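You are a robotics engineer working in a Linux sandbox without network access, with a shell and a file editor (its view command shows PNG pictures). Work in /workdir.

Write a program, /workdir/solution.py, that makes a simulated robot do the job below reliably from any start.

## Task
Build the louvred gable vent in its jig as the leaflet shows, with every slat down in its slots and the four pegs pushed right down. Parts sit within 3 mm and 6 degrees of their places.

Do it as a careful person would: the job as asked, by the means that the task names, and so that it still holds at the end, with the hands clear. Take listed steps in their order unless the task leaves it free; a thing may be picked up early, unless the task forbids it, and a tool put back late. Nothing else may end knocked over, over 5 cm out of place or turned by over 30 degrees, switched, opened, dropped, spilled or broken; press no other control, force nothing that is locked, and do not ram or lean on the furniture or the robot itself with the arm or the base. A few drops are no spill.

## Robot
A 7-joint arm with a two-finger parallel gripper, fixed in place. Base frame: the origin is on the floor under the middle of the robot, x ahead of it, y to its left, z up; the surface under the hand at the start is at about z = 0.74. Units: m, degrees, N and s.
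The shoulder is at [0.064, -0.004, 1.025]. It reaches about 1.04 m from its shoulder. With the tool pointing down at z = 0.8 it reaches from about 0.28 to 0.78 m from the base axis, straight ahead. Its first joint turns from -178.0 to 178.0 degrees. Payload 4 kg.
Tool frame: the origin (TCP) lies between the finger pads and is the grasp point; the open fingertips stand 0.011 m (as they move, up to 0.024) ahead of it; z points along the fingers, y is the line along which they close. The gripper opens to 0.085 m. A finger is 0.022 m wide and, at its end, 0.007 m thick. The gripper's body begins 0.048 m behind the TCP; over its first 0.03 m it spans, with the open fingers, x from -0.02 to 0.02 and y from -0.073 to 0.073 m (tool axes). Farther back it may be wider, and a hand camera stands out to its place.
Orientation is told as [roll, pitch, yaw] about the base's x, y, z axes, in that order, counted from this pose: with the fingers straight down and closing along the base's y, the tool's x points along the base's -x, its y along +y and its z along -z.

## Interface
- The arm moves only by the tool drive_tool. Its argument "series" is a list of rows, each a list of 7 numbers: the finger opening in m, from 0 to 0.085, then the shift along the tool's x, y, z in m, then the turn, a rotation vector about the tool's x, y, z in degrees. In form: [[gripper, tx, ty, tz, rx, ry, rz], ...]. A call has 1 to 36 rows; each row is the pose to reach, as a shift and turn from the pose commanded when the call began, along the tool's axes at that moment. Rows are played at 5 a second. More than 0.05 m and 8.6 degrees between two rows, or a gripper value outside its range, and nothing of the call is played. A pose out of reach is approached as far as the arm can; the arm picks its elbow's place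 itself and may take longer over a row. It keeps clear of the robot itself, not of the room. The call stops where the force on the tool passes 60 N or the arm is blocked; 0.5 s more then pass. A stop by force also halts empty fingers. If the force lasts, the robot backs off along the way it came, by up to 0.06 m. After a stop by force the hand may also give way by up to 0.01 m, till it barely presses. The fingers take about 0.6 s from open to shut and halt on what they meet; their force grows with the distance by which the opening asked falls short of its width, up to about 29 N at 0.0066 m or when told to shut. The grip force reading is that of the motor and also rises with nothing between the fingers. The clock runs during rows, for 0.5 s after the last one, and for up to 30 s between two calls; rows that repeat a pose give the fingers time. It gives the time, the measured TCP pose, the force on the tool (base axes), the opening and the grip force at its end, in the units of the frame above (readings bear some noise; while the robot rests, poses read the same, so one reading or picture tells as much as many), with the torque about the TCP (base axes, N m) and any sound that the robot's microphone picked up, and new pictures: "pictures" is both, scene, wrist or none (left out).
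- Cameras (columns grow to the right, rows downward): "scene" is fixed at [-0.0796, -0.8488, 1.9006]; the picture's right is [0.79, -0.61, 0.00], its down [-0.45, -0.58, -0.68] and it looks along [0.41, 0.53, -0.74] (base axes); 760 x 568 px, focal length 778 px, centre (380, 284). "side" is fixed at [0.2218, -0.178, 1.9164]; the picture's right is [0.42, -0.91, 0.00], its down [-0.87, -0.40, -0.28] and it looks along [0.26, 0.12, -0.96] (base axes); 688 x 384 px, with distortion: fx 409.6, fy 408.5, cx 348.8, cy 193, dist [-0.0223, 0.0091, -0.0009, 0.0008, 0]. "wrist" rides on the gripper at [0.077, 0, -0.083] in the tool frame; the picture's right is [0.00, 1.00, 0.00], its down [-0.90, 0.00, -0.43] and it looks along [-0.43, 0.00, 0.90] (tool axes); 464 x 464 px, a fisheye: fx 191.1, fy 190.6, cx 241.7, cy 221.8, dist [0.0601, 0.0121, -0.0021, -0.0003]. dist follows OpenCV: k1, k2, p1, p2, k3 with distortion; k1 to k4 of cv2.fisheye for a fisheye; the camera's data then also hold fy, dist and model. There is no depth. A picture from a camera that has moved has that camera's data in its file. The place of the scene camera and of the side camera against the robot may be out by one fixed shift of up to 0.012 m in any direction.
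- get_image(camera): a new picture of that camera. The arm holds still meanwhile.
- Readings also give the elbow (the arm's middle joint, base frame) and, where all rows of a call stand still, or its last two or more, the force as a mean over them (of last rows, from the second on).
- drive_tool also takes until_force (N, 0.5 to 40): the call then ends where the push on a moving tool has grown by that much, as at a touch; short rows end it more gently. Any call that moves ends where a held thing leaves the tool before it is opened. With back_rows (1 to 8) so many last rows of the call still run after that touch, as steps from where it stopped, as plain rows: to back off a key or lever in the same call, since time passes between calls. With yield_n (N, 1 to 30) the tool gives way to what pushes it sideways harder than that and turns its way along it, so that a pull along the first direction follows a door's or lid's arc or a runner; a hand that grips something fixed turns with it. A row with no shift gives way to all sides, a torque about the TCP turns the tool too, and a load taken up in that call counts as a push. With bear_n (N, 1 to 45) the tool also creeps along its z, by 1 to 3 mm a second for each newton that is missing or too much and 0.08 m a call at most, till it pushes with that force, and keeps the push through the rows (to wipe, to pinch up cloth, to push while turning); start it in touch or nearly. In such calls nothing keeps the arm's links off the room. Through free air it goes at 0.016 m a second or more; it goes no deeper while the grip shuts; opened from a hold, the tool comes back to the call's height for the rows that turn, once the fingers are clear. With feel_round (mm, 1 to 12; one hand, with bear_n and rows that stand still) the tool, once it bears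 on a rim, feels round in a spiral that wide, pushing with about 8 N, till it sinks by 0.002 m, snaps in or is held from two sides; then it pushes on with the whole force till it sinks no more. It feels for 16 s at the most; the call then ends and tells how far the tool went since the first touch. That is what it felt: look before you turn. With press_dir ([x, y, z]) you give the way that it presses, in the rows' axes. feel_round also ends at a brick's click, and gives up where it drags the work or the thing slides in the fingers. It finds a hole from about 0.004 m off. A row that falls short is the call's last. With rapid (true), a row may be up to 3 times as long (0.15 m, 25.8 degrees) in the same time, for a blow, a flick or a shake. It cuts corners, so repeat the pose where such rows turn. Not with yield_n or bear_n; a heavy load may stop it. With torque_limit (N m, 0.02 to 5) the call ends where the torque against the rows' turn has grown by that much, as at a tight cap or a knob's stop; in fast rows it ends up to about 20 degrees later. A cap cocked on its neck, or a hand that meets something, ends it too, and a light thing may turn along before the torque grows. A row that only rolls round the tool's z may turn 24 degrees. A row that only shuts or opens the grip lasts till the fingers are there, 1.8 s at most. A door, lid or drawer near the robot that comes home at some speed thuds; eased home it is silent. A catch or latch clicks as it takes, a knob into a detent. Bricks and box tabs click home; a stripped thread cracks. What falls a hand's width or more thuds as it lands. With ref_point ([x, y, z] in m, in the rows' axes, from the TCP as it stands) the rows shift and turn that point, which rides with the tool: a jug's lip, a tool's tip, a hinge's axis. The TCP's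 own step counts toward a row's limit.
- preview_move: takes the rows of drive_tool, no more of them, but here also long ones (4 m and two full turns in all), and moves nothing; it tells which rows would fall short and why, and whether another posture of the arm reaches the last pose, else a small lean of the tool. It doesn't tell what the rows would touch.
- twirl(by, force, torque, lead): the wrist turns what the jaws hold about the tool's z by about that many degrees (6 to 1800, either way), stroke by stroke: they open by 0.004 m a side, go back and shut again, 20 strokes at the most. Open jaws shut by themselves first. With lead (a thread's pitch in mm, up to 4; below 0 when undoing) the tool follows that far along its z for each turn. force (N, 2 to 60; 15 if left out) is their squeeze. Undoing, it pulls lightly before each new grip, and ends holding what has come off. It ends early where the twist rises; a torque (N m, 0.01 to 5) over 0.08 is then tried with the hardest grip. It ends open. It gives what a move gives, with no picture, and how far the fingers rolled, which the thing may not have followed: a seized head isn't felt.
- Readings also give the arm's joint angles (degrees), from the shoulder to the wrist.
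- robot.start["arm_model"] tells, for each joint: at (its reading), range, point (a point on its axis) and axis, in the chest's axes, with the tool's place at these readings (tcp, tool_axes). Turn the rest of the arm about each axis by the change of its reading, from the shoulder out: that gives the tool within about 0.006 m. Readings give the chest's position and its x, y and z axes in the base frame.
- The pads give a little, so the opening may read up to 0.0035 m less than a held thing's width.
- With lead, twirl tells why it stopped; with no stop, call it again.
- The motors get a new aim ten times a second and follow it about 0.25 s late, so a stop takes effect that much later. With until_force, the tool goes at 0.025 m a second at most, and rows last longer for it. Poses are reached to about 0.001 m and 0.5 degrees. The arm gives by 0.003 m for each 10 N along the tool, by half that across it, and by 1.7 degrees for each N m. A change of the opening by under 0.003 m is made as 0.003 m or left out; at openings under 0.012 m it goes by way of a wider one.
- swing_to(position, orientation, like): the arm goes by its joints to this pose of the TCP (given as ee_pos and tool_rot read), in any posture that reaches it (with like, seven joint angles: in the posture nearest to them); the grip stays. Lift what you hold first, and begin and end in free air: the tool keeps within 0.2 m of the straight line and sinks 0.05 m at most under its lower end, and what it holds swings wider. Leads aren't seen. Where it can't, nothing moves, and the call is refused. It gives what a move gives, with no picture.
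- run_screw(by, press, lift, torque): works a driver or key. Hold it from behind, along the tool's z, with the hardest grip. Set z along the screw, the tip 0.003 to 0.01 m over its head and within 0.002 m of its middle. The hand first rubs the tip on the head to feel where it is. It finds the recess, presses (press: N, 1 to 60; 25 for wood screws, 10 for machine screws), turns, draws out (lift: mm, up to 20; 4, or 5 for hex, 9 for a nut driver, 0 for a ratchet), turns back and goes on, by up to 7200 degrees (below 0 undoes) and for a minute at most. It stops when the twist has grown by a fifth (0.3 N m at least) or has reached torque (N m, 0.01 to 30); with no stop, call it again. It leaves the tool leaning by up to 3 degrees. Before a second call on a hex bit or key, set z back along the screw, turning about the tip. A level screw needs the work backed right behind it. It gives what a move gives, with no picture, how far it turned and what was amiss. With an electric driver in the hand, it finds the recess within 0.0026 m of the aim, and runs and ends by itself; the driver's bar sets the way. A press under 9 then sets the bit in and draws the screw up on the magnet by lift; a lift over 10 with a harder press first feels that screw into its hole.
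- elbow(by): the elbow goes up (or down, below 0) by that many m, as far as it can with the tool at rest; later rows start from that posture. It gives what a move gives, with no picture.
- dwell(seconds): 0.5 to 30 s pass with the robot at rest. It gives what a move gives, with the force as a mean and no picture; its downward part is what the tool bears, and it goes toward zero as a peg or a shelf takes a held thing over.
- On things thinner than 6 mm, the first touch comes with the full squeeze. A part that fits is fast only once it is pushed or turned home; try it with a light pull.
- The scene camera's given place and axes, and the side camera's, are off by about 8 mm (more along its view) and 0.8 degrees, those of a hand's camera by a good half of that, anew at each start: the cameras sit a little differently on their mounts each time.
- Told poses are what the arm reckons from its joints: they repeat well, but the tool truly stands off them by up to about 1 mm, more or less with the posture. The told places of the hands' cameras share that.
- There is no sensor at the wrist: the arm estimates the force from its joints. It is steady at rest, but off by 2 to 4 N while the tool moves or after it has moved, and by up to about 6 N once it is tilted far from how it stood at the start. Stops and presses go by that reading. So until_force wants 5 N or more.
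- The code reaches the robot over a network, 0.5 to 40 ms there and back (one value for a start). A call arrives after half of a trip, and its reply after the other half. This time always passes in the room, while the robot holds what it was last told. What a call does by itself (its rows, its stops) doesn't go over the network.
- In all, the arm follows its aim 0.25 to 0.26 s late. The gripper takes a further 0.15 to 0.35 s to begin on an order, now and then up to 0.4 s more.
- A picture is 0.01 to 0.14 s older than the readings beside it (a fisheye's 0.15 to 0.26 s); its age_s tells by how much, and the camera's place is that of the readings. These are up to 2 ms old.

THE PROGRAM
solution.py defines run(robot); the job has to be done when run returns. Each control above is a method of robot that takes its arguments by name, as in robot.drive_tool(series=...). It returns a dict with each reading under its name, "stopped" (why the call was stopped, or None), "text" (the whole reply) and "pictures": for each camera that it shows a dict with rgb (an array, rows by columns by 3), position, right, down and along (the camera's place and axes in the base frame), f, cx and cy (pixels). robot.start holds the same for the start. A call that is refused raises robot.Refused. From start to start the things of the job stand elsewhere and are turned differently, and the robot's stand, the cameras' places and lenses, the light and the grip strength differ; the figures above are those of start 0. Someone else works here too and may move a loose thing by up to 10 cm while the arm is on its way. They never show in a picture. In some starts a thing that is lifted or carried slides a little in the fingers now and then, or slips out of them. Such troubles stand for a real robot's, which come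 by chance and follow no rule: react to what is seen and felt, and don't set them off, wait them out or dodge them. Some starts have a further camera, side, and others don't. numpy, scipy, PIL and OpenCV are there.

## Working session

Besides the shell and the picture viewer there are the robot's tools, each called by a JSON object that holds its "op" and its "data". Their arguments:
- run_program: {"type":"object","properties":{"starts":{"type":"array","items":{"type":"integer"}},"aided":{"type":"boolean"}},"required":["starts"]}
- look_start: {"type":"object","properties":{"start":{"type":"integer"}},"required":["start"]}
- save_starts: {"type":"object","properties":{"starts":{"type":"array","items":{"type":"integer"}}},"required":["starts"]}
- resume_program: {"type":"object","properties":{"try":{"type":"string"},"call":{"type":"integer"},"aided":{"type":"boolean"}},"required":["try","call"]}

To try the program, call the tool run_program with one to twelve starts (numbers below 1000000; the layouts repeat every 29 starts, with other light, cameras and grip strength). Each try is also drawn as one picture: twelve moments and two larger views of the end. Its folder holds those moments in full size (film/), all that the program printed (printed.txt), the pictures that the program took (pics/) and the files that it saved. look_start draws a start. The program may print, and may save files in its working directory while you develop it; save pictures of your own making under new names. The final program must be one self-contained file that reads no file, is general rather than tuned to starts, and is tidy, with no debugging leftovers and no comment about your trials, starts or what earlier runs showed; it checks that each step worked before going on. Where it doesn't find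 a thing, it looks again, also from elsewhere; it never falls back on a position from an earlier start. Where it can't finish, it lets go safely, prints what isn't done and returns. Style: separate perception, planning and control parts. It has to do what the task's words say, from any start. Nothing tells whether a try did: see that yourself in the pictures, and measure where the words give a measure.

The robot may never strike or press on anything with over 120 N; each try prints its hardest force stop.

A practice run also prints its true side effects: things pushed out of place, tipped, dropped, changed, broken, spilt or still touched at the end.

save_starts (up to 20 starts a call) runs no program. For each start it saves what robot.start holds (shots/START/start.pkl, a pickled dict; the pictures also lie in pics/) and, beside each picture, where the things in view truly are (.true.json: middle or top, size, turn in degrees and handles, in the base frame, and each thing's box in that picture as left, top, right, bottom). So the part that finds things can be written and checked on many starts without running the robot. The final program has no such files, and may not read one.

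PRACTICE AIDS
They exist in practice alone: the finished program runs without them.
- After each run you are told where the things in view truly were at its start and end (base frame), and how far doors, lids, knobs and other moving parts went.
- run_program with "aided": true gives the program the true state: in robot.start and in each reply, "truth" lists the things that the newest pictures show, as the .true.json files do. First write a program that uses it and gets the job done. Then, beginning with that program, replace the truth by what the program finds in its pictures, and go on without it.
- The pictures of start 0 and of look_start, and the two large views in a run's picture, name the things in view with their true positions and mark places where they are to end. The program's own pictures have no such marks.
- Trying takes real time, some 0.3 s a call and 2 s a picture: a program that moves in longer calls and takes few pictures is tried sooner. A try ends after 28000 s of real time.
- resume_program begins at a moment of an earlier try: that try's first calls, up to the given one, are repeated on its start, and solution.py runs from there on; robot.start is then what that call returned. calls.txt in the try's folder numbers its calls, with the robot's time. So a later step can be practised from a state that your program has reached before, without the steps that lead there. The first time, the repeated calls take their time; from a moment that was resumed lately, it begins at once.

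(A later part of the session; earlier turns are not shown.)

```bash
cd /workdir; cat src/30_planning.py src/35_plans.py src/40_control.py
```

```text
# ----------------------------------------------------------------------------------------------
# Planning
# ----------------------------------------------------------------------------------------------

RELEASE = 0.007         # how much the fingers open to let go of a part


class Kinematics:
    """The arm's joints and poses, for postures with the elbow straight up."""

    def __init__(self, start):
        model, chest = start["arm_model"], np.array(start["chest position"])
        self.at, self.limits = np.array(model["at"]), np.array(model["range"])
        self.points, self.axes = np.array(model["point"]) + chest, unit(np.array(model["axis"]))
        self.tool = pose_from_axes(np.array(model["tcp"]) + chest, *model["tool_axes"])
        links = self.links(np.zeros(7))
        upright = np.array([apply(link, point) for link, point in zip(links, self.points)])
        self.upright_tool = links[-1] @ self.tool
        self.shoulder = np.array([*upright[0, :2], upright[1, 2]])
        self.upper_arm, self.forearm = upright[3, 2] - upright[1, 2], upright[5, 2] - upright[3, 2]
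        self.hand, self.offset = self.upright_tool[2, 3] - upright[5, 2], upright[5, 1] - upright[0, 1]

    def links(self, joints):
        motions = [turn_about(axis * change, point)
                   for axis, point, change in zip(self.axes, self.points, joints - self.at)]
        return list(itertools.accumulate(motions, np.matmul))

    def pose(self, joints):
        return self.links(joints)[-1] @ self.tool

    def joints(self, pose):
        """The joint angles for a tool pose, or None if it isn't well within reach."""
        wrist = apply(pose, -self.hand * Z) - self.shoulder
        out = np.sqrt(max(wrist[0] ** 2 + wrist[1] ** 2 - self.offset ** 2, 1e-6))
        bend = (out ** 2 + wrist[2] ** 2 - self.upper_arm ** 2 - self.forearm ** 2) / (2 * self.upper_arm * self.forearm)
        if abs(bend) >= 1:
            return None
        elbow = np.arccos(bend)
        swing = heading(wrist) - heading((out, self.offset))
        lean = np.degrees(np.arctan2(out, wrist[2])
                          - np.arctan2(self.forearm * np.sin(elbow), self.upper_arm + self.forearm * bend))
        rest = inverse(turn(swing * Z) @ turn((lean + np.degrees(elbow)) * Y)) @ pose @ inverse(self.upright_tool)
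        fifth, sixth, seventh = Rotation.from_matrix(rest[:3, :3]).as_euler("ZYZ", degrees=True)
        joints = np.array([swing, lean, 0, np.degrees(elbow), -fifth, sixth, -seventh])
        room = np.minimum(joints - self.limits[:, 0], self.limits[:, 1] - joints)
        return joints if (room > (5, 5, 0, 3, 45, 5, 8)).all() and joints[3] > 15 and sixth > 10 else None

    def strain(self, pose):
        """How awkward a pose is for the arm: 0 if easy, infinite if out of reach."""
        joints = self.joints(pose)
        if joints is None:
            return np.inf
        return max(0, 30 - joints[3]) / 20 + max(0, 25 - joints[5]) / 15 + max(0, abs(joints[6]) - 140) / 25


def distances_to_boxes(points, boxes):
    outside = np.maximum(boxes[:, None, 0] - points, points - boxes[:, None, 1])
    return np.linalg.norm(np.maximum(outside, 0), axis=2) + np.minimum(outside.max(axis=2), 0)


def gap(first, second, enough=0.05):
    """The distance between two bodies, told no higher than what is enough."""
    least = enough
    for one, other in ((first, second), (second, first)):
        points = apply(inverse(other.pose) @ one.pose, one.shape.shell)
        near = ((points > other.shape.low - enough) & (points < other.shape.high + enough)).all(axis=1)
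        if near.any():
            least = min(least, distances_to_boxes(points[near], other.shape.boxes).min())
    return float(least)


def lowest(body):
    return float(apply(body.pose, body.shape.shell)[:, 2].min())


def highest(body):
    return float(apply(body.pose, body.shape.shell)[:, 2].max())


def clearance(body, obstacles, enough=0.05):
    """The least distance from a body to the obstacles."""
    corners = apply(body.pose, body.shape.corners)
    low, high = corners.min(axis=0) - enough, corners.max(axis=0) + enough
    least = enough
    for other in obstacles:
        corners = apply(other.pose, other.shape.corners)
        if (corners.min(axis=0) < high).all() and (corners.max(axis=0) > low).all():
            least = min(least, gap(body, other, enough))
    return least


def hand_at(pose, opening):
    return Body(hand_shape(round(opening, 3)), pose)


def raised(pose, by):
    return shift(z=by) @ pose


def route(kinematics, start, goal, opening, load, obstacles, margin=0.015):
    """Tool poses that lead up from the start, over everything, and down to the goal; or None."""
    def movers(pose):
        return [hand_at(pose, opening)] + ([Body(load.shape, pose @ load.pose)] if load else [])

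    def room(pose):
        return min(min(clearance(body, obstacles, margin), lowest(body) - TABLE_Z) for body in movers(pose))

    def lifted(pose, height):
        """The pose lifted to a height, and drawn in towards the arm as far as that needs."""
        inward = unit((kinematics.shoulder - pose[:3, 3]) * [1, 1, 0])
        rise = max(0.0, height - min(lowest(body) for body in movers(pose)))
        for pull in np.arange(0, rise / 2 + 0.011, 0.005):
            joints = kinematics.joints(shift(*pull * inward + rise * Z) @ pose)
            if joints is not None:
                return joints
        return None

    needed = min(margin, 0.9 * room(start), 0.9 * room(goal))
    for height in TABLE_Z + np.array([0.02, 0.05, 0.07, 0.085, 0.1, 0.12, 0.15, 0.19, 0.24, 0.3]):
        first, last = lifted(start, height), lifted(goal, height)
        if first is None or last is None:
            continue
        count = 2 + int(np.max(np.abs(last - first) / [2.5, 2.5, 5, 4, 6, 6, 6]))
        poses = [kinematics.pose(joints) for joints in np.linspace(first, last, count)]
        if all(room(pose) >= (margin if height > TABLE_Z + 0.02 else needed) - 1e-6 for pose in poses):
            return [pose for pose in poses if min(distance_between(pose, end) + angle_between(pose, end) * MM
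                                                  for end in (start, goal)) > 0.004] + [goal]
    return None


def hold_pose(shape, along, pitch, depth):
    """The tool's pose in a part's frame: fingers across y, tips a depth below the top.

    The camera is towards the part's x, and the fingers point that way by the pitch.
    """
    tips = shift(along, 0, shape.high[2] - depth) @ turn(-pitch * Y)
    return tips @ turn(180 * X) @ shift(z=-fingertip(shape.size[1]))


def viewpoint(position, bearing, pitch=0.0):
    """The tool pose that puts the camera at a position, on the side of the tool given by a bearing."""
    attitude = turn(bearing * Z) @ turn(-pitch * Y) @ turn(180 * X)
    return shift(*position) @ attitude @ shift(*-CAMERA_MOUNT[:3, 3])


class Seat:
    """Where a part belongs: midway between two anchors on bodies that are already in the jig."""

    def __init__(self, label, shape, anchors, lips, up=Z):
        self.label, self.shape, self.anchors, self.up = label, shape, anchors, up
        self.lips = np.multiply(lips, MM)       # how far out the part is where it may catch
        self.travel = max(self.lips, default=0.0)

    @property
    def pose(self):
        first, second = (apply(body.pose, np.multiply(point, MM)) for body, point in self.anchors)
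        along = unit(second - first)
        across = unit(np.cross(self.up, along))
        return pose_from_axes((first + second) / 2, along, across, np.cross(along, across))

    def backed_out(self, pose, by):
        return shift(*by * self.up) @ pose


def seats(bench):
    """The seats in the leaflet's order; each is worked out once the parts before it are in."""
    jig, back = bench.jig, bench.seated[0]
    yield Seat("front jamb", FRONT_JAMB, [(jig, (x, -JAMB_Y, BOARD + 25)) for x in (-164, 164)], [13.7])
    front = bench.seated[-1]
    for number, x in enumerate(SLOT_XS, 1):
        anchors = [(jamb, x * X + 1.5 * SLOT_UP) for jamb in (front, back)]
        yield Seat(f"slat {number}", SLAT, anchors, [62], jig.pose[:3, :3] @ SLOT_UP)
    for number, x in enumerate((RAIL_X, -RAIL_X), 1):
        yield Seat(f"rail {number}", RAIL, [(jamb, x * X) for jamb in (front, back)], [50, 25])
    rails = bench.seated[-1], bench.seated[-2]
    for number, y in enumerate((JAMB_Y, -JAMB_Y), 1):
        yield Seat(f"cover strip {number}", STRIP, [(rail, (y, 0, 32.5)) for rail in rails], [])
    for number, (strip, x) in enumerate(itertools.product(bench.seated[-2:], (RAIL_X, -RAIL_X)), 1):
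        yield Seat(f"peg {number}", PEG, [(strip, (x + step, 0, -15)) for step in (-1, 1)], [65, 50, 25])


class Grasp:
    """A way to hold a part, and how it is turned about its own z when taken and when seated."""

    def __init__(self, cost, hold, opening, taken, seated):
        self.cost, self.hold, self.opening, self.taken, self.seated = cost, hold, opening, taken, seated


# For each part: depth of the fingertips below its top, best lean of the tool, and offsets along it.
GRIPS = {FRONT_JAMB: (0.022, 15, (0, 0.02, -0.02, -0.04)), SLAT: (0.016, 0, (0, -0.02, -0.04)),
         RAIL: (0.016, 10, (0, -0.02, -0.04)), STRIP: (0.0125, 15, (0, 0.03, -0.03, -0.06)),
         PEG: (0.016, 0, (0,))}


def pose_cost(kinematics, pose, opening, obstacles, away):
    """How awkward and how tight it is for the hand to come to a pose from a point further out."""
    strain = max(kinematics.strain(pose), kinematics.strain(shift(*away) @ pose))
    if strain == np.inf:
        return strain
    hands = [hand_at(shift(*share * away) @ pose, opening) for share in (0, 0.3, 1)]
    room = min(clearance(hand, obstacles, 0.006) for hand in hands)
    return strain + (0.006 - room) / 0.003 if room > 0.001 else np.inf


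def plan_grasp(kinematics, part, seat, obstacles):
    """The best grasp that serves both to take a part and to seat it; or None."""
    shape, width = part.shape, part.shape.size[1]
    depth, best_pitch, offsets = GRIPS[shape]
    spins = [turn(angle * Z) for angle in range(0, 360, 15 if shape is PEG else 180)]
    options = sorted((abs(pitch - best_pitch) / 25 + abs(along) / 0.04, pitch, along)
                     for pitch in range(0, 46, 5) for along in offsets)
    best = None
    for cost, pitch, along in options:
        if best and cost >= best.cost:
            break
        hold = hold_pose(shape, along, pitch, depth - 0.0115 * np.sin(np.radians(pitch)))
        taking = [(pose_cost(kinematics, part.pose @ spin @ hold, width + 2 * slack, obstacles, 0.05 * Z)
                   + (0.01 - slack) * 100, k, slack) for k, spin in enumerate(spins) for slack in (0.01, 0.007, 0.004)]
        seating = [pose_cost(kinematics, seat.pose @ spin @ hold, width + RELEASE, obstacles,
                             (seat.travel + 0.02) * seat.up) for spin in spins]
        for take, k, slack in taking:
            j = k if shape is FRONT_JAMB else int(np.argmin(seating))
            if cost + take + seating[j] < (best.cost if best else np.inf):
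                best = Grasp(cost + take + seating[j], hold, width + 2 * slack, spins[k], spins[j])
    return best


def plan_view(kinematics, position, bearing=None):
    """An easy tool pose with the camera near a position, leaning outwards as far as needed; or None."""
    outward = unit((position - kinematics.shoulder) * [1, 1, 0])
    options = []
    for pitch, back, swing in itertools.product((0, 10, 20, 30), (0, 0.04, 0.08, 0.14), (0, -20, 20, -45, 45)):
        facing = swing + (heading(outward) if bearing is None else bearing)
        pose = viewpoint(position - back * outward, facing, pitch)
        options.append((2 * kinematics.strain(pose) + pitch / 30 + back / 0.05 + abs(swing) / 30, pose))
    cost, pose = min(options, key=lambda option: option[0])
    return pose if cost < np.inf else None


def wiggle(seat, goal, start, end, reach=0.0012):
    """Tool poses that work a part inwards from one depth to another, shaking it to all sides."""
    frame, poses = seat.pose, []
    spin = 0 if seat.shape is PEG else 0.7 * np.degrees(reach / seat.shape.high[0])
    for row, share in enumerate(np.linspace(0, 1, 34)):
        size = min(1, 3 * share, 8 * (1 - share))
        x, y, angle = size * np.sin(row * np.array([0.55, 0.95, 0.7]))
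        offset = frame @ shift(reach * x, reach * y) @ turn(spin * angle * Z) @ inverse(frame)
        poses.append(seat.backed_out(offset @ goal, start + share * (end - start)))
    return poses


# ----------------------------------------------------------------------------------------------
# Control
# ----------------------------------------------------------------------------------------------

class Trouble(Exception):
    """A step didn't work out."""


class Arm:
    """Moves the tool through poses in the base frame, and takes pictures."""

    def __init__(self, robot):
        self.robot, self.kinematics, self.eye = robot, Kinematics(robot.start), Eye()
        self.reading = robot.start
        self.aim = self.pose        # the commanded pose, from which rows count
        self.grip = min(0.085, self.reading["opening"])

    @property
    def pose(self):
        return tool_pose(self.reading)

    @property
    def opening(self):
        return self.reading["opening"]

    def play(self, poses, touching=False, **options):
        """Plays poses as rows of one call; tells whether all of them were reached."""
        start = self.aim
        steps = [inverse(start) @ pose for pose in poses]
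        rows = [[float(v) for v in (self.grip, *step[:3, 3], *rotation_vector(step))] for step in steps]
        self.reading = self.robot.drive_tool(series=rows, **options)
        arrived = not self.reading["stopped"] and distance_between(self.pose, poses[-1]) < (0.015 if touching else 0.004)
        if not arrived:
            way = [blend(a, b, share) for a, b in zip([start] + poses, poses) for share in np.linspace(0, 1, 11)]
            nearest = min(way, key=lambda pose: distance_between(pose, self.pose))
            self.aim = nearest if distance_between(nearest, self.pose) < 0.003 else self.pose
        elif touching or distance_between(start, poses[-1]) < 0.001:
            self.aim = poses[-1]
        else:
            self.aim = shift(*(poses[-1] - self.pose)[:3, 3] * 0.6) @ self.pose     # landings scatter
        return arrived

    def follow(self, poses, step=0.035, swing=7.0, **options):
        """Goes through poses in straight lines, at most a step and a swing in each row."""
        rows, last = [], self.aim
        for pose in poses:
            count = 1 + int(max(distance_between(last, pose) / step, angle_between(last, pose) / swing))
            rows += [blend(last, pose, (k + 1) / count) for k in range(count)]
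            last = pose
        while rows:
            part = list(itertools.takewhile(lambda pose: angle_between(self.aim, pose) < 150, rows[:36]))
            rows = rows[len(part):]
            if not self.play(part, **options):
                return False
        return True

    def swing(self, pose):
        """Goes to a pose by the joints, into the posture with the elbow up."""
        self.reading = self.robot.swing_to(position=[float(v) for v in pose[:3, 3]],
                                           orientation=[float(v) for v in tool_angles(pose)],
                                           like=[float(v) for v in self.kinematics.joints(pose)])
        self.aim = self.pose

    def raise_elbow(self):
        if abs(self.reading["joint angles"][2]) > 15:
            self.reading = self.robot.elbow(by=0.3)

        if abs(opening - self.grip) > 0.001:
            self.grip = opening
            self.play([self.aim] * 3)

    def look(self):
        """A view from where the arm stands, once it is at rest."""
        self.play([self.aim], pictures="wrist")
        return View(self.reading["pictures"]["wrist"], self.opening, self.eye)
```

```bash
cd /workdir; cat src/50_job.py dev/build.py dev/x_dev.py dev/viz.py dev/show.py dev/x_peg.py lay.py
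```

```text
class Bench:
    """What is known about the things on the table."""

    def __init__(self):
        self.jig = None
        self.seated, self.loose, self.fixtures = [], [], []

    def bodies(self, *without):
        return [body for body in self.fixtures + self.seated + self.loose if body not in without]


class Builder:
    """Surveys the table, then takes the parts one by one and seats them."""

    def __init__(self, robot):
        self.arm, self.bench, self.held = Arm(robot), Bench(), None
        self.kinematics = self.arm.kinematics

    def travel(self, goal):
        arm = self.arm
        poses = route(self.kinematics, arm.aim, goal, arm.opening, self.held, self.bench.bodies())
        if poses is None:
            raise Trouble("no free way for the arm")
        if not arm.follow(poses):
            raise Trouble(f"the arm was stopped on its way: {arm.reading['stopped']}")

    def view_from(self, position, bearing=None):
        """A list with the view from about a position; empty if the arm can't get there."""
        pose = plan_view(self.kinematics, np.asarray(position), bearing)
        if pose is None or clearance(hand_at(pose, self.arm.grip), self.bench.bodies()) < 0.02:
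            return []
        self.travel(pose)
        return [self.arm.look()]

    def survey_jig(self):
        arm, bench, views = self.arm, self.bench, []
        axis = self.kinematics.shoulder * [1, 1, 0]
        for azimuth in (25, -25, 75, -75, 125, -125):
            position = axis + apply(turn(azimuth * Z), (0.56, 0, TABLE_Z + 0.43))
            if not views:
                arm.swing(viewpoint(position, azimuth))
            views += self.view_from(position)
            arm.eye.balance(views)
            frame = find_jig(views[-2:], axis + apply(turn(azimuth * Z), (0.3, 0, 0)), 0.75) if len(views) > 1 else None
            if frame is None:
                continue
            close = []
            for x, y, z, bearing in ((0.1, -0.03, 0.27, 0), (0, -0.06, 0.3, 90), (-0.1, -0.03, 0.27, 180),
                                     (-0.13, 0, 0.21, 165), (0, 0.03, 0.21, 90), (0.13, 0, 0.21, 15)):
                close += self.view_from(apply(frame, (x, y, z)), heading(frame[:3, 0]) + bearing)
            jig, jamb = calibrate(close, frame, arm.eye)
            note("jig", pp(jig.pose), pp(inverse(jig.pose) @ jamb.pose), credit(close, [jig, jamb], []), (arm.eye.pose - CAMERA_MOUNT)[:3, 3] / MM)
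            if credit(close, [jig, jamb], []) > 0.55:
                bench.jig, bench.seated = jig, [jamb]
                bench.fixtures = [jig, find_leaflet(views + close, jig)]
                return views + close
        raise Trouble("the jig is not to be seen")

    def survey_parts(self, views):
        bench = self.bench
        for x, y in ((0.3, -0.1), (0.55, -0.05), (0.33, 0.08), (0, -0.2), (-0.3, -0.12), (-0.3, 0.08), (-0.5, 0.03)):
            views += self.view_from(apply(bench.jig.pose, (x, y, 0.3)))
        for group in [[standing(FRONT_JAMB)], RACK_GROUP, BLOCK_GROUP] + 2 * [[standing(STRIP)], [standing(RAIL)]]:
            score, bodies = find_group(views, group, bench.jig.centre, 0.8, bench.bodies())
            note(group[0].shape.name, score, pp(bodies[0].pose))
            if score < 0.35:
                raise Trouble(f"no {group[0].shape.name} is to be seen")
            bench.loose += bodies

    def refit(self, views, part, spread):
        others = self.bench.bodies(part)
        before = part.pose
        fit(views, [Unknown(part, spread)], [part], others, (3, 2, 1.5, 1, 1))
        score = edge_support(views, part, others)
        note("  refit", score, pp(inverse(before) @ part.pose))
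        return score

    def take(self, seat):
        arm, bench = self.arm, self.bench
        plans = [(plan_grasp(self.kinematics, part, seat, bench.bodies(part)), part)
                 for part in bench.loose if part.shape is seat.shape]
        grasp, part = min(((grasp, part) for grasp, part in plans if grasp), key=lambda plan: plan[0].cost)
        note(seat.label, "cost", grasp.cost, "hold", pp(grasp.hold), grasp.opening)
        spread = (0.003, 0.003, 0.0003, 1, 1, 3) if part.shape in (SLAT, PEG) else LYING
        upright = part.pose @ grasp.taken
        arm.set_grip(0.085)
        views = self.view_from(part.centre * [1, 1, 0] + (highest(part) + 0.17) * Z, heading(upright[:3, 0]))
        self.refit(views, part, spread)
        self.travel(raised(part.pose @ grasp.taken @ grasp.hold, 0.04))
        arm.set_grip(grasp.opening)
        self.refit(views + [arm.look()], part, spread)
        part.pose = part.pose @ grasp.taken
        pose = part.pose @ grasp.hold
        if not arm.follow([raised(pose, 0.03), pose], step=0.005, until_force=8):
            raise Trouble("touched something")
        arm.set_grip(0.0)
        view = arm.look()
        bench.loose.remove(part)
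        slip = inverse(view.tool) @ part.pose @ grasp.hold
        pinched = shift(slip[0, 3], 0, slip[2, 3]) @ turn(rotation_vector(slip)[1] * Y) @ inverse(grasp.hold)
        self.held = Body(part.shape, pinched, held=True)
        fit([view], [Unknown(self.held, PINCHED)], [self.held], bench.bodies(), (3, 2, 1.5, 1, 1))
        note("  held", arm.opening, pv(slip), pv(self.held.pose @ inverse(pinched)), edge_support([view], self.held, bench.bodies(), within=1.5))
        if not arm.follow([raised(arm.aim, 0.03)], step=0.01, until_force=20):
            raise Trouble("stuck")
        return grasp

    def aim_at(self, seat, grasp):
        """Looks at the held part and its seat; gives the told tool pose that puts it there."""
        arm, bench, held = self.arm, self.bench, self.held
        view = arm.look()
        before = held.pose
        score = locate_held(view, held, bench.bodies())
        grip = Unknown(held, SLIDDEN)
        shown = [held, bench.jig, *bench.seated]
        spreads = fit([view], [grip, slack_of(view, 0.0005)] + [Unknown(body, SEATED) for body in bench.seated], shown,
            bench.loose, (4, 3, 2, 1.5, 1, 1), 0.35)
        goal = seat.pose @ grasp.seated @ inverse(held.pose) @ inverse(view.slack)
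        note("  aim", pv(held.pose @ inverse(before)), "slack", pv(view.slack), score)
        return goal, view

    def put(self, seat, grasp):
        arm, bench, held = self.arm, self.bench, self.held
        hover = seat.travel + 0.006
        goal = seat.pose @ grasp.seated @ inverse(held.pose)
        self.travel(seat.backed_out(goal, hover + 0.01))
        goal, view = self.aim_at(seat, grasp)
        for attempt in range(5):
            arm.follow([seat.backed_out(goal, hover)], step=0.01)
            goal, view = self.aim_at(seat, grasp)
            for lip in seat.lips:
                arm.follow([seat.backed_out(goal, lip + 0.002), seat.backed_out(goal, lip - 0.002)], step=0.003, touching=True)
                note("  lip", pv(inverse(seat.pose) @ arm.pose @ inverse(goal) @ seat.pose), np.array(arm.reading["force"]) @ seat.pose[:3, :3])
                arm.play(wiggle(seat, goal, lip - 0.002, lip - 0.005), touching=True)
                note("  wig", pv(inverse(seat.pose) @ arm.pose @ inverse(goal) @ seat.pose), np.array(arm.reading["force"]) @ seat.pose[:3, :3])
                if (arm.pose - arm.aim)[:3, 3] @ seat.up > 0.0025:
                    break
            else:
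                arm.follow([seat.backed_out(goal, -0.005)], step=0.0025, until_force=12, touching=True)
            frame = seat.pose
            error = inverse(frame) @ arm.pose @ inverse(goal) @ frame
            note("  down", pv(error), np.array(arm.reading["force"]) @ frame[:3, :3], arm.reading["stopped"])
            if error[2, 3] < 0.002:
                break
        else:
            raise Trouble("jammed")
        view = arm.look()
        arm.set_grip(held.shape.size[1] + RELEASE)
        part, self.held = Body(held.shape, seat.pose), None
        bench.seated.append(part)
        arm.follow([seat.backed_out(arm.aim, 0.04)], step=0.01)
        view = arm.look()
        fit([view], [Unknown(part, (0.002,) * 3 + (1,) * 3), slack_of(view, 0.0005)], [bench.jig, *bench.seated], bench.loose, (3, 2, 1.5, 1, 1), 0.35)
        note("  seated", pv(inverse(seat.pose) @ part.pose), edge_support([view], part, bench.bodies()))
        part.pose = seat.pose

    def build(self):
        self.survey_parts(self.survey_jig())
        for seat in seats(self.bench):
            self.put(seat, self.take(seat))


def run(robot):
    Builder(robot).build()
import glob,sys
def source(): return ''.join(open(f).read() for f in sorted(glob.glob('/workdir/src/*.py'))).rstrip()+'\n'
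if __name__=='__main__':
    s=source(); open('/workdir/dev/sol.py','w').write(s)
    extra=''.join('\n\n'+open(f'/workdir/dev/{n}.py').read() for n in sys.argv[1:])
    open('/workdir/solution.py','w').write(s+extra)
import pickle, traceback, time
np.set_printoptions(suppress=True, precision=2, linewidth=200)
_log = open('notes.txt', 'w'); _calls = [0]; _views = []
def pp(T): return f'[{T[0,3]*1000:.1f} {T[1,3]*1000:.1f} {T[2,3]*1000:.1f} h{heading(T[:3,0]):.2f} t{np.degrees(np.arccos(np.clip(T[2,2],-1,1))):.2f}]'
def pv(T): return '[%.1f %.1f %.1f | %.2f %.2f %.2f]' % (*T[:3,3]*1000, *rotation_vector(T))
def note(*a):
    print(f'c{_calls[0]} v{len(_views)-1}', *[('%.4g' % x if isinstance(x, (float, np.floating)) else x) for x in a], file=_log, flush=True)
class Spy:
    def __init__(self, robot): self.robot, self.start, self.Refused, self.f = robot, robot.start, robot.Refused, open('trace.txt', 'w')
    def __getattr__(self, name):
        def call(**k):
            r = getattr(self.robot, name)(**k); _calls[0] += 1
            print(_calls[0], name, {a: (np.round(b[-1], 4).tolist(), len(b)) if a == 'series' else b for a, b in k.items()}, '->', r['text'].replace('\n', '; ')[:900], file=self.f, flush=True)
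            return r
        return call
_look = Arm.look
def look(self):
    v = _look(self); b = _builder[0]
    rec = dict(pic=self.reading['pictures']['wrist'], opening=self.opening, eye=self.eye.pose, cast=self.eye.cast, call=_calls[0], truth=self.reading.get('truth'),
               bodies=[(x.shape.name, x.pose, x.held) for x in b.bench.bodies() + ([b.held] if b.held else [])])
    pickle.dump(rec, open(f'view{len(_views):03d}.pkl', 'wb')); _views.append(0)
    return v
Arm.look = look
_builder = []
def run(robot):
    b = Builder(Spy(robot)); _builder.append(b)
    try: b.build()
    except Exception: note(traceback.format_exc()); print(traceback.format_exc()[-300:])
    note('end', b.arm.reading['clock'], time.process_time())
from sol import *
import pickle
from mont import grid
np.set_printoptions(suppress=True,precision=2,linewidth=170)
def draw(view,bodies,sc=2,crop=340,others=()):
    im=cv2.resize(view.rgb[:crop,:,::-1],None,fx=sc,fy=sc,interpolation=cv2.INTER_CUBIC); area=view.area
    cs,_=cv2.findContours(area,cv2.RETR_LIST,cv2.CHAIN_APPROX_NONE); cv2.drawContours(im,[(c*sc).astype(np.int32) for c in cs],-1,(255,120,0),1)
    for b in bodies:
        s=Sighting(view,b,list(bodies)+list(others),2); r,w=s.match(view,1)
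        for u,a,c in zip(s.pixels,r,w): cv2.circle(im,tuple((((u+0.5)*sc-0.5)*8).astype(int)),7,(0,255,0) if c>0.2 and abs(a)<1 else (0,0,255),-1,cv2.LINE_AA,3)
    return im
def pp(T): return f'[{T[0,3]*1000:.1f} {T[1,3]*1000:.1f} {T[2,3]*1000:.1f} h{heading(T[:3,0]):.2f} t{np.degrees(np.arccos(np.clip(T[2,2],-1,1))):.2f}]'
def save(ims,n=2): cv2.imwrite('/workdir/v/a.png',grid(ims,n))
SH={s.name:s for s in (JIG,RAIL,STRIP,SLAT,PEG,BACK_JAMB,FRONT_JAMB,PEG_BLOCK,SLAT_RACK,LEAFLET)}
def load(run,k):
    import glob
    r=pickle.load(open(glob.glob(f'/workdir/runs/{run}*/view{k:03d}.pkl')[0],'rb')); eye=Eye(); eye.pose=r['eye']; eye.cast=r['cast']
    return View(r['pic'],r['opening'],eye),[Body(SH[n],p,h) for n,p,h in r['bodies']]
from viz import *
import sys
run,sc,n,over=sys.argv[1],float(sys.argv[2]),int(sys.argv[3]),int(sys.argv[4]); ims=[]
for k in map(int,sys.argv[5:]):
    v,B=load(run,k); im=draw(v,B if over else [],sc,330); cv2.putText(im,str(k),(5,25),0,0.8,(0,255,255),2); ims.append(im)
save(ims,n)
def run(robot):
    robot.start['arm_model']=pickle.load(open('/workdir/shots/7/start.pkl','rb'))['arm_model']
    robot=Spy(robot); arm=Arm(robot); arm.grip=0.0
    T=arm.aim; note(pp(T))
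    for k in range(1,17):
        arm.play([raised(T,-0.002*k)]*2,touching=True); note(k*2,(arm.pose-T)[:3,3]*1000,arm.reading['force'],arm.reading['stopped'],arm.reading['text'][-60:] if 'sound' in arm.reading['text'] else '')
        if arm.reading['force'][2]>45: break
    arm.play([arm.aim],pictures='both')
import pickle,cv2,numpy as np,json,glob
def truth(s):
    out=[]
    for c in ['scene','side','wrist']:
        try: T=json.load(open(f'shots/{s}/pics/000_{c}.true.json'))['things']
        except Exception: continue
        for t in T:
            if not any(t['name']==o['name'] and np.allclose(t['centre'],o['centre']) for o in out): out.append(t)
    return out
if __name__=='__main__':
  for s in range(29):
    T=truth(s)
    f=lambda n:[(t['centre'][0],t['centre'][1],int(t['yaw'])) for t in T if t['name']==n]
    sl=f('louvre slat')
    print(s,len(T),'J',*f('front jamb'),'S',len(sl),sl[0],sl[-1][:2],'R',*f('notched rail'),'C',*f('cover strip'),'B',*f('narrow peg block'), {t['foot_top_z'][0] for t in T}, {t['name'] for t in T}-{'front jamb','louvre slat','notched rail','cover strip','narrow peg block','tall peg'} or '')
  print({(t['name'],tuple(t['size'])) for s in range(29) for t in truth(s)})
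```

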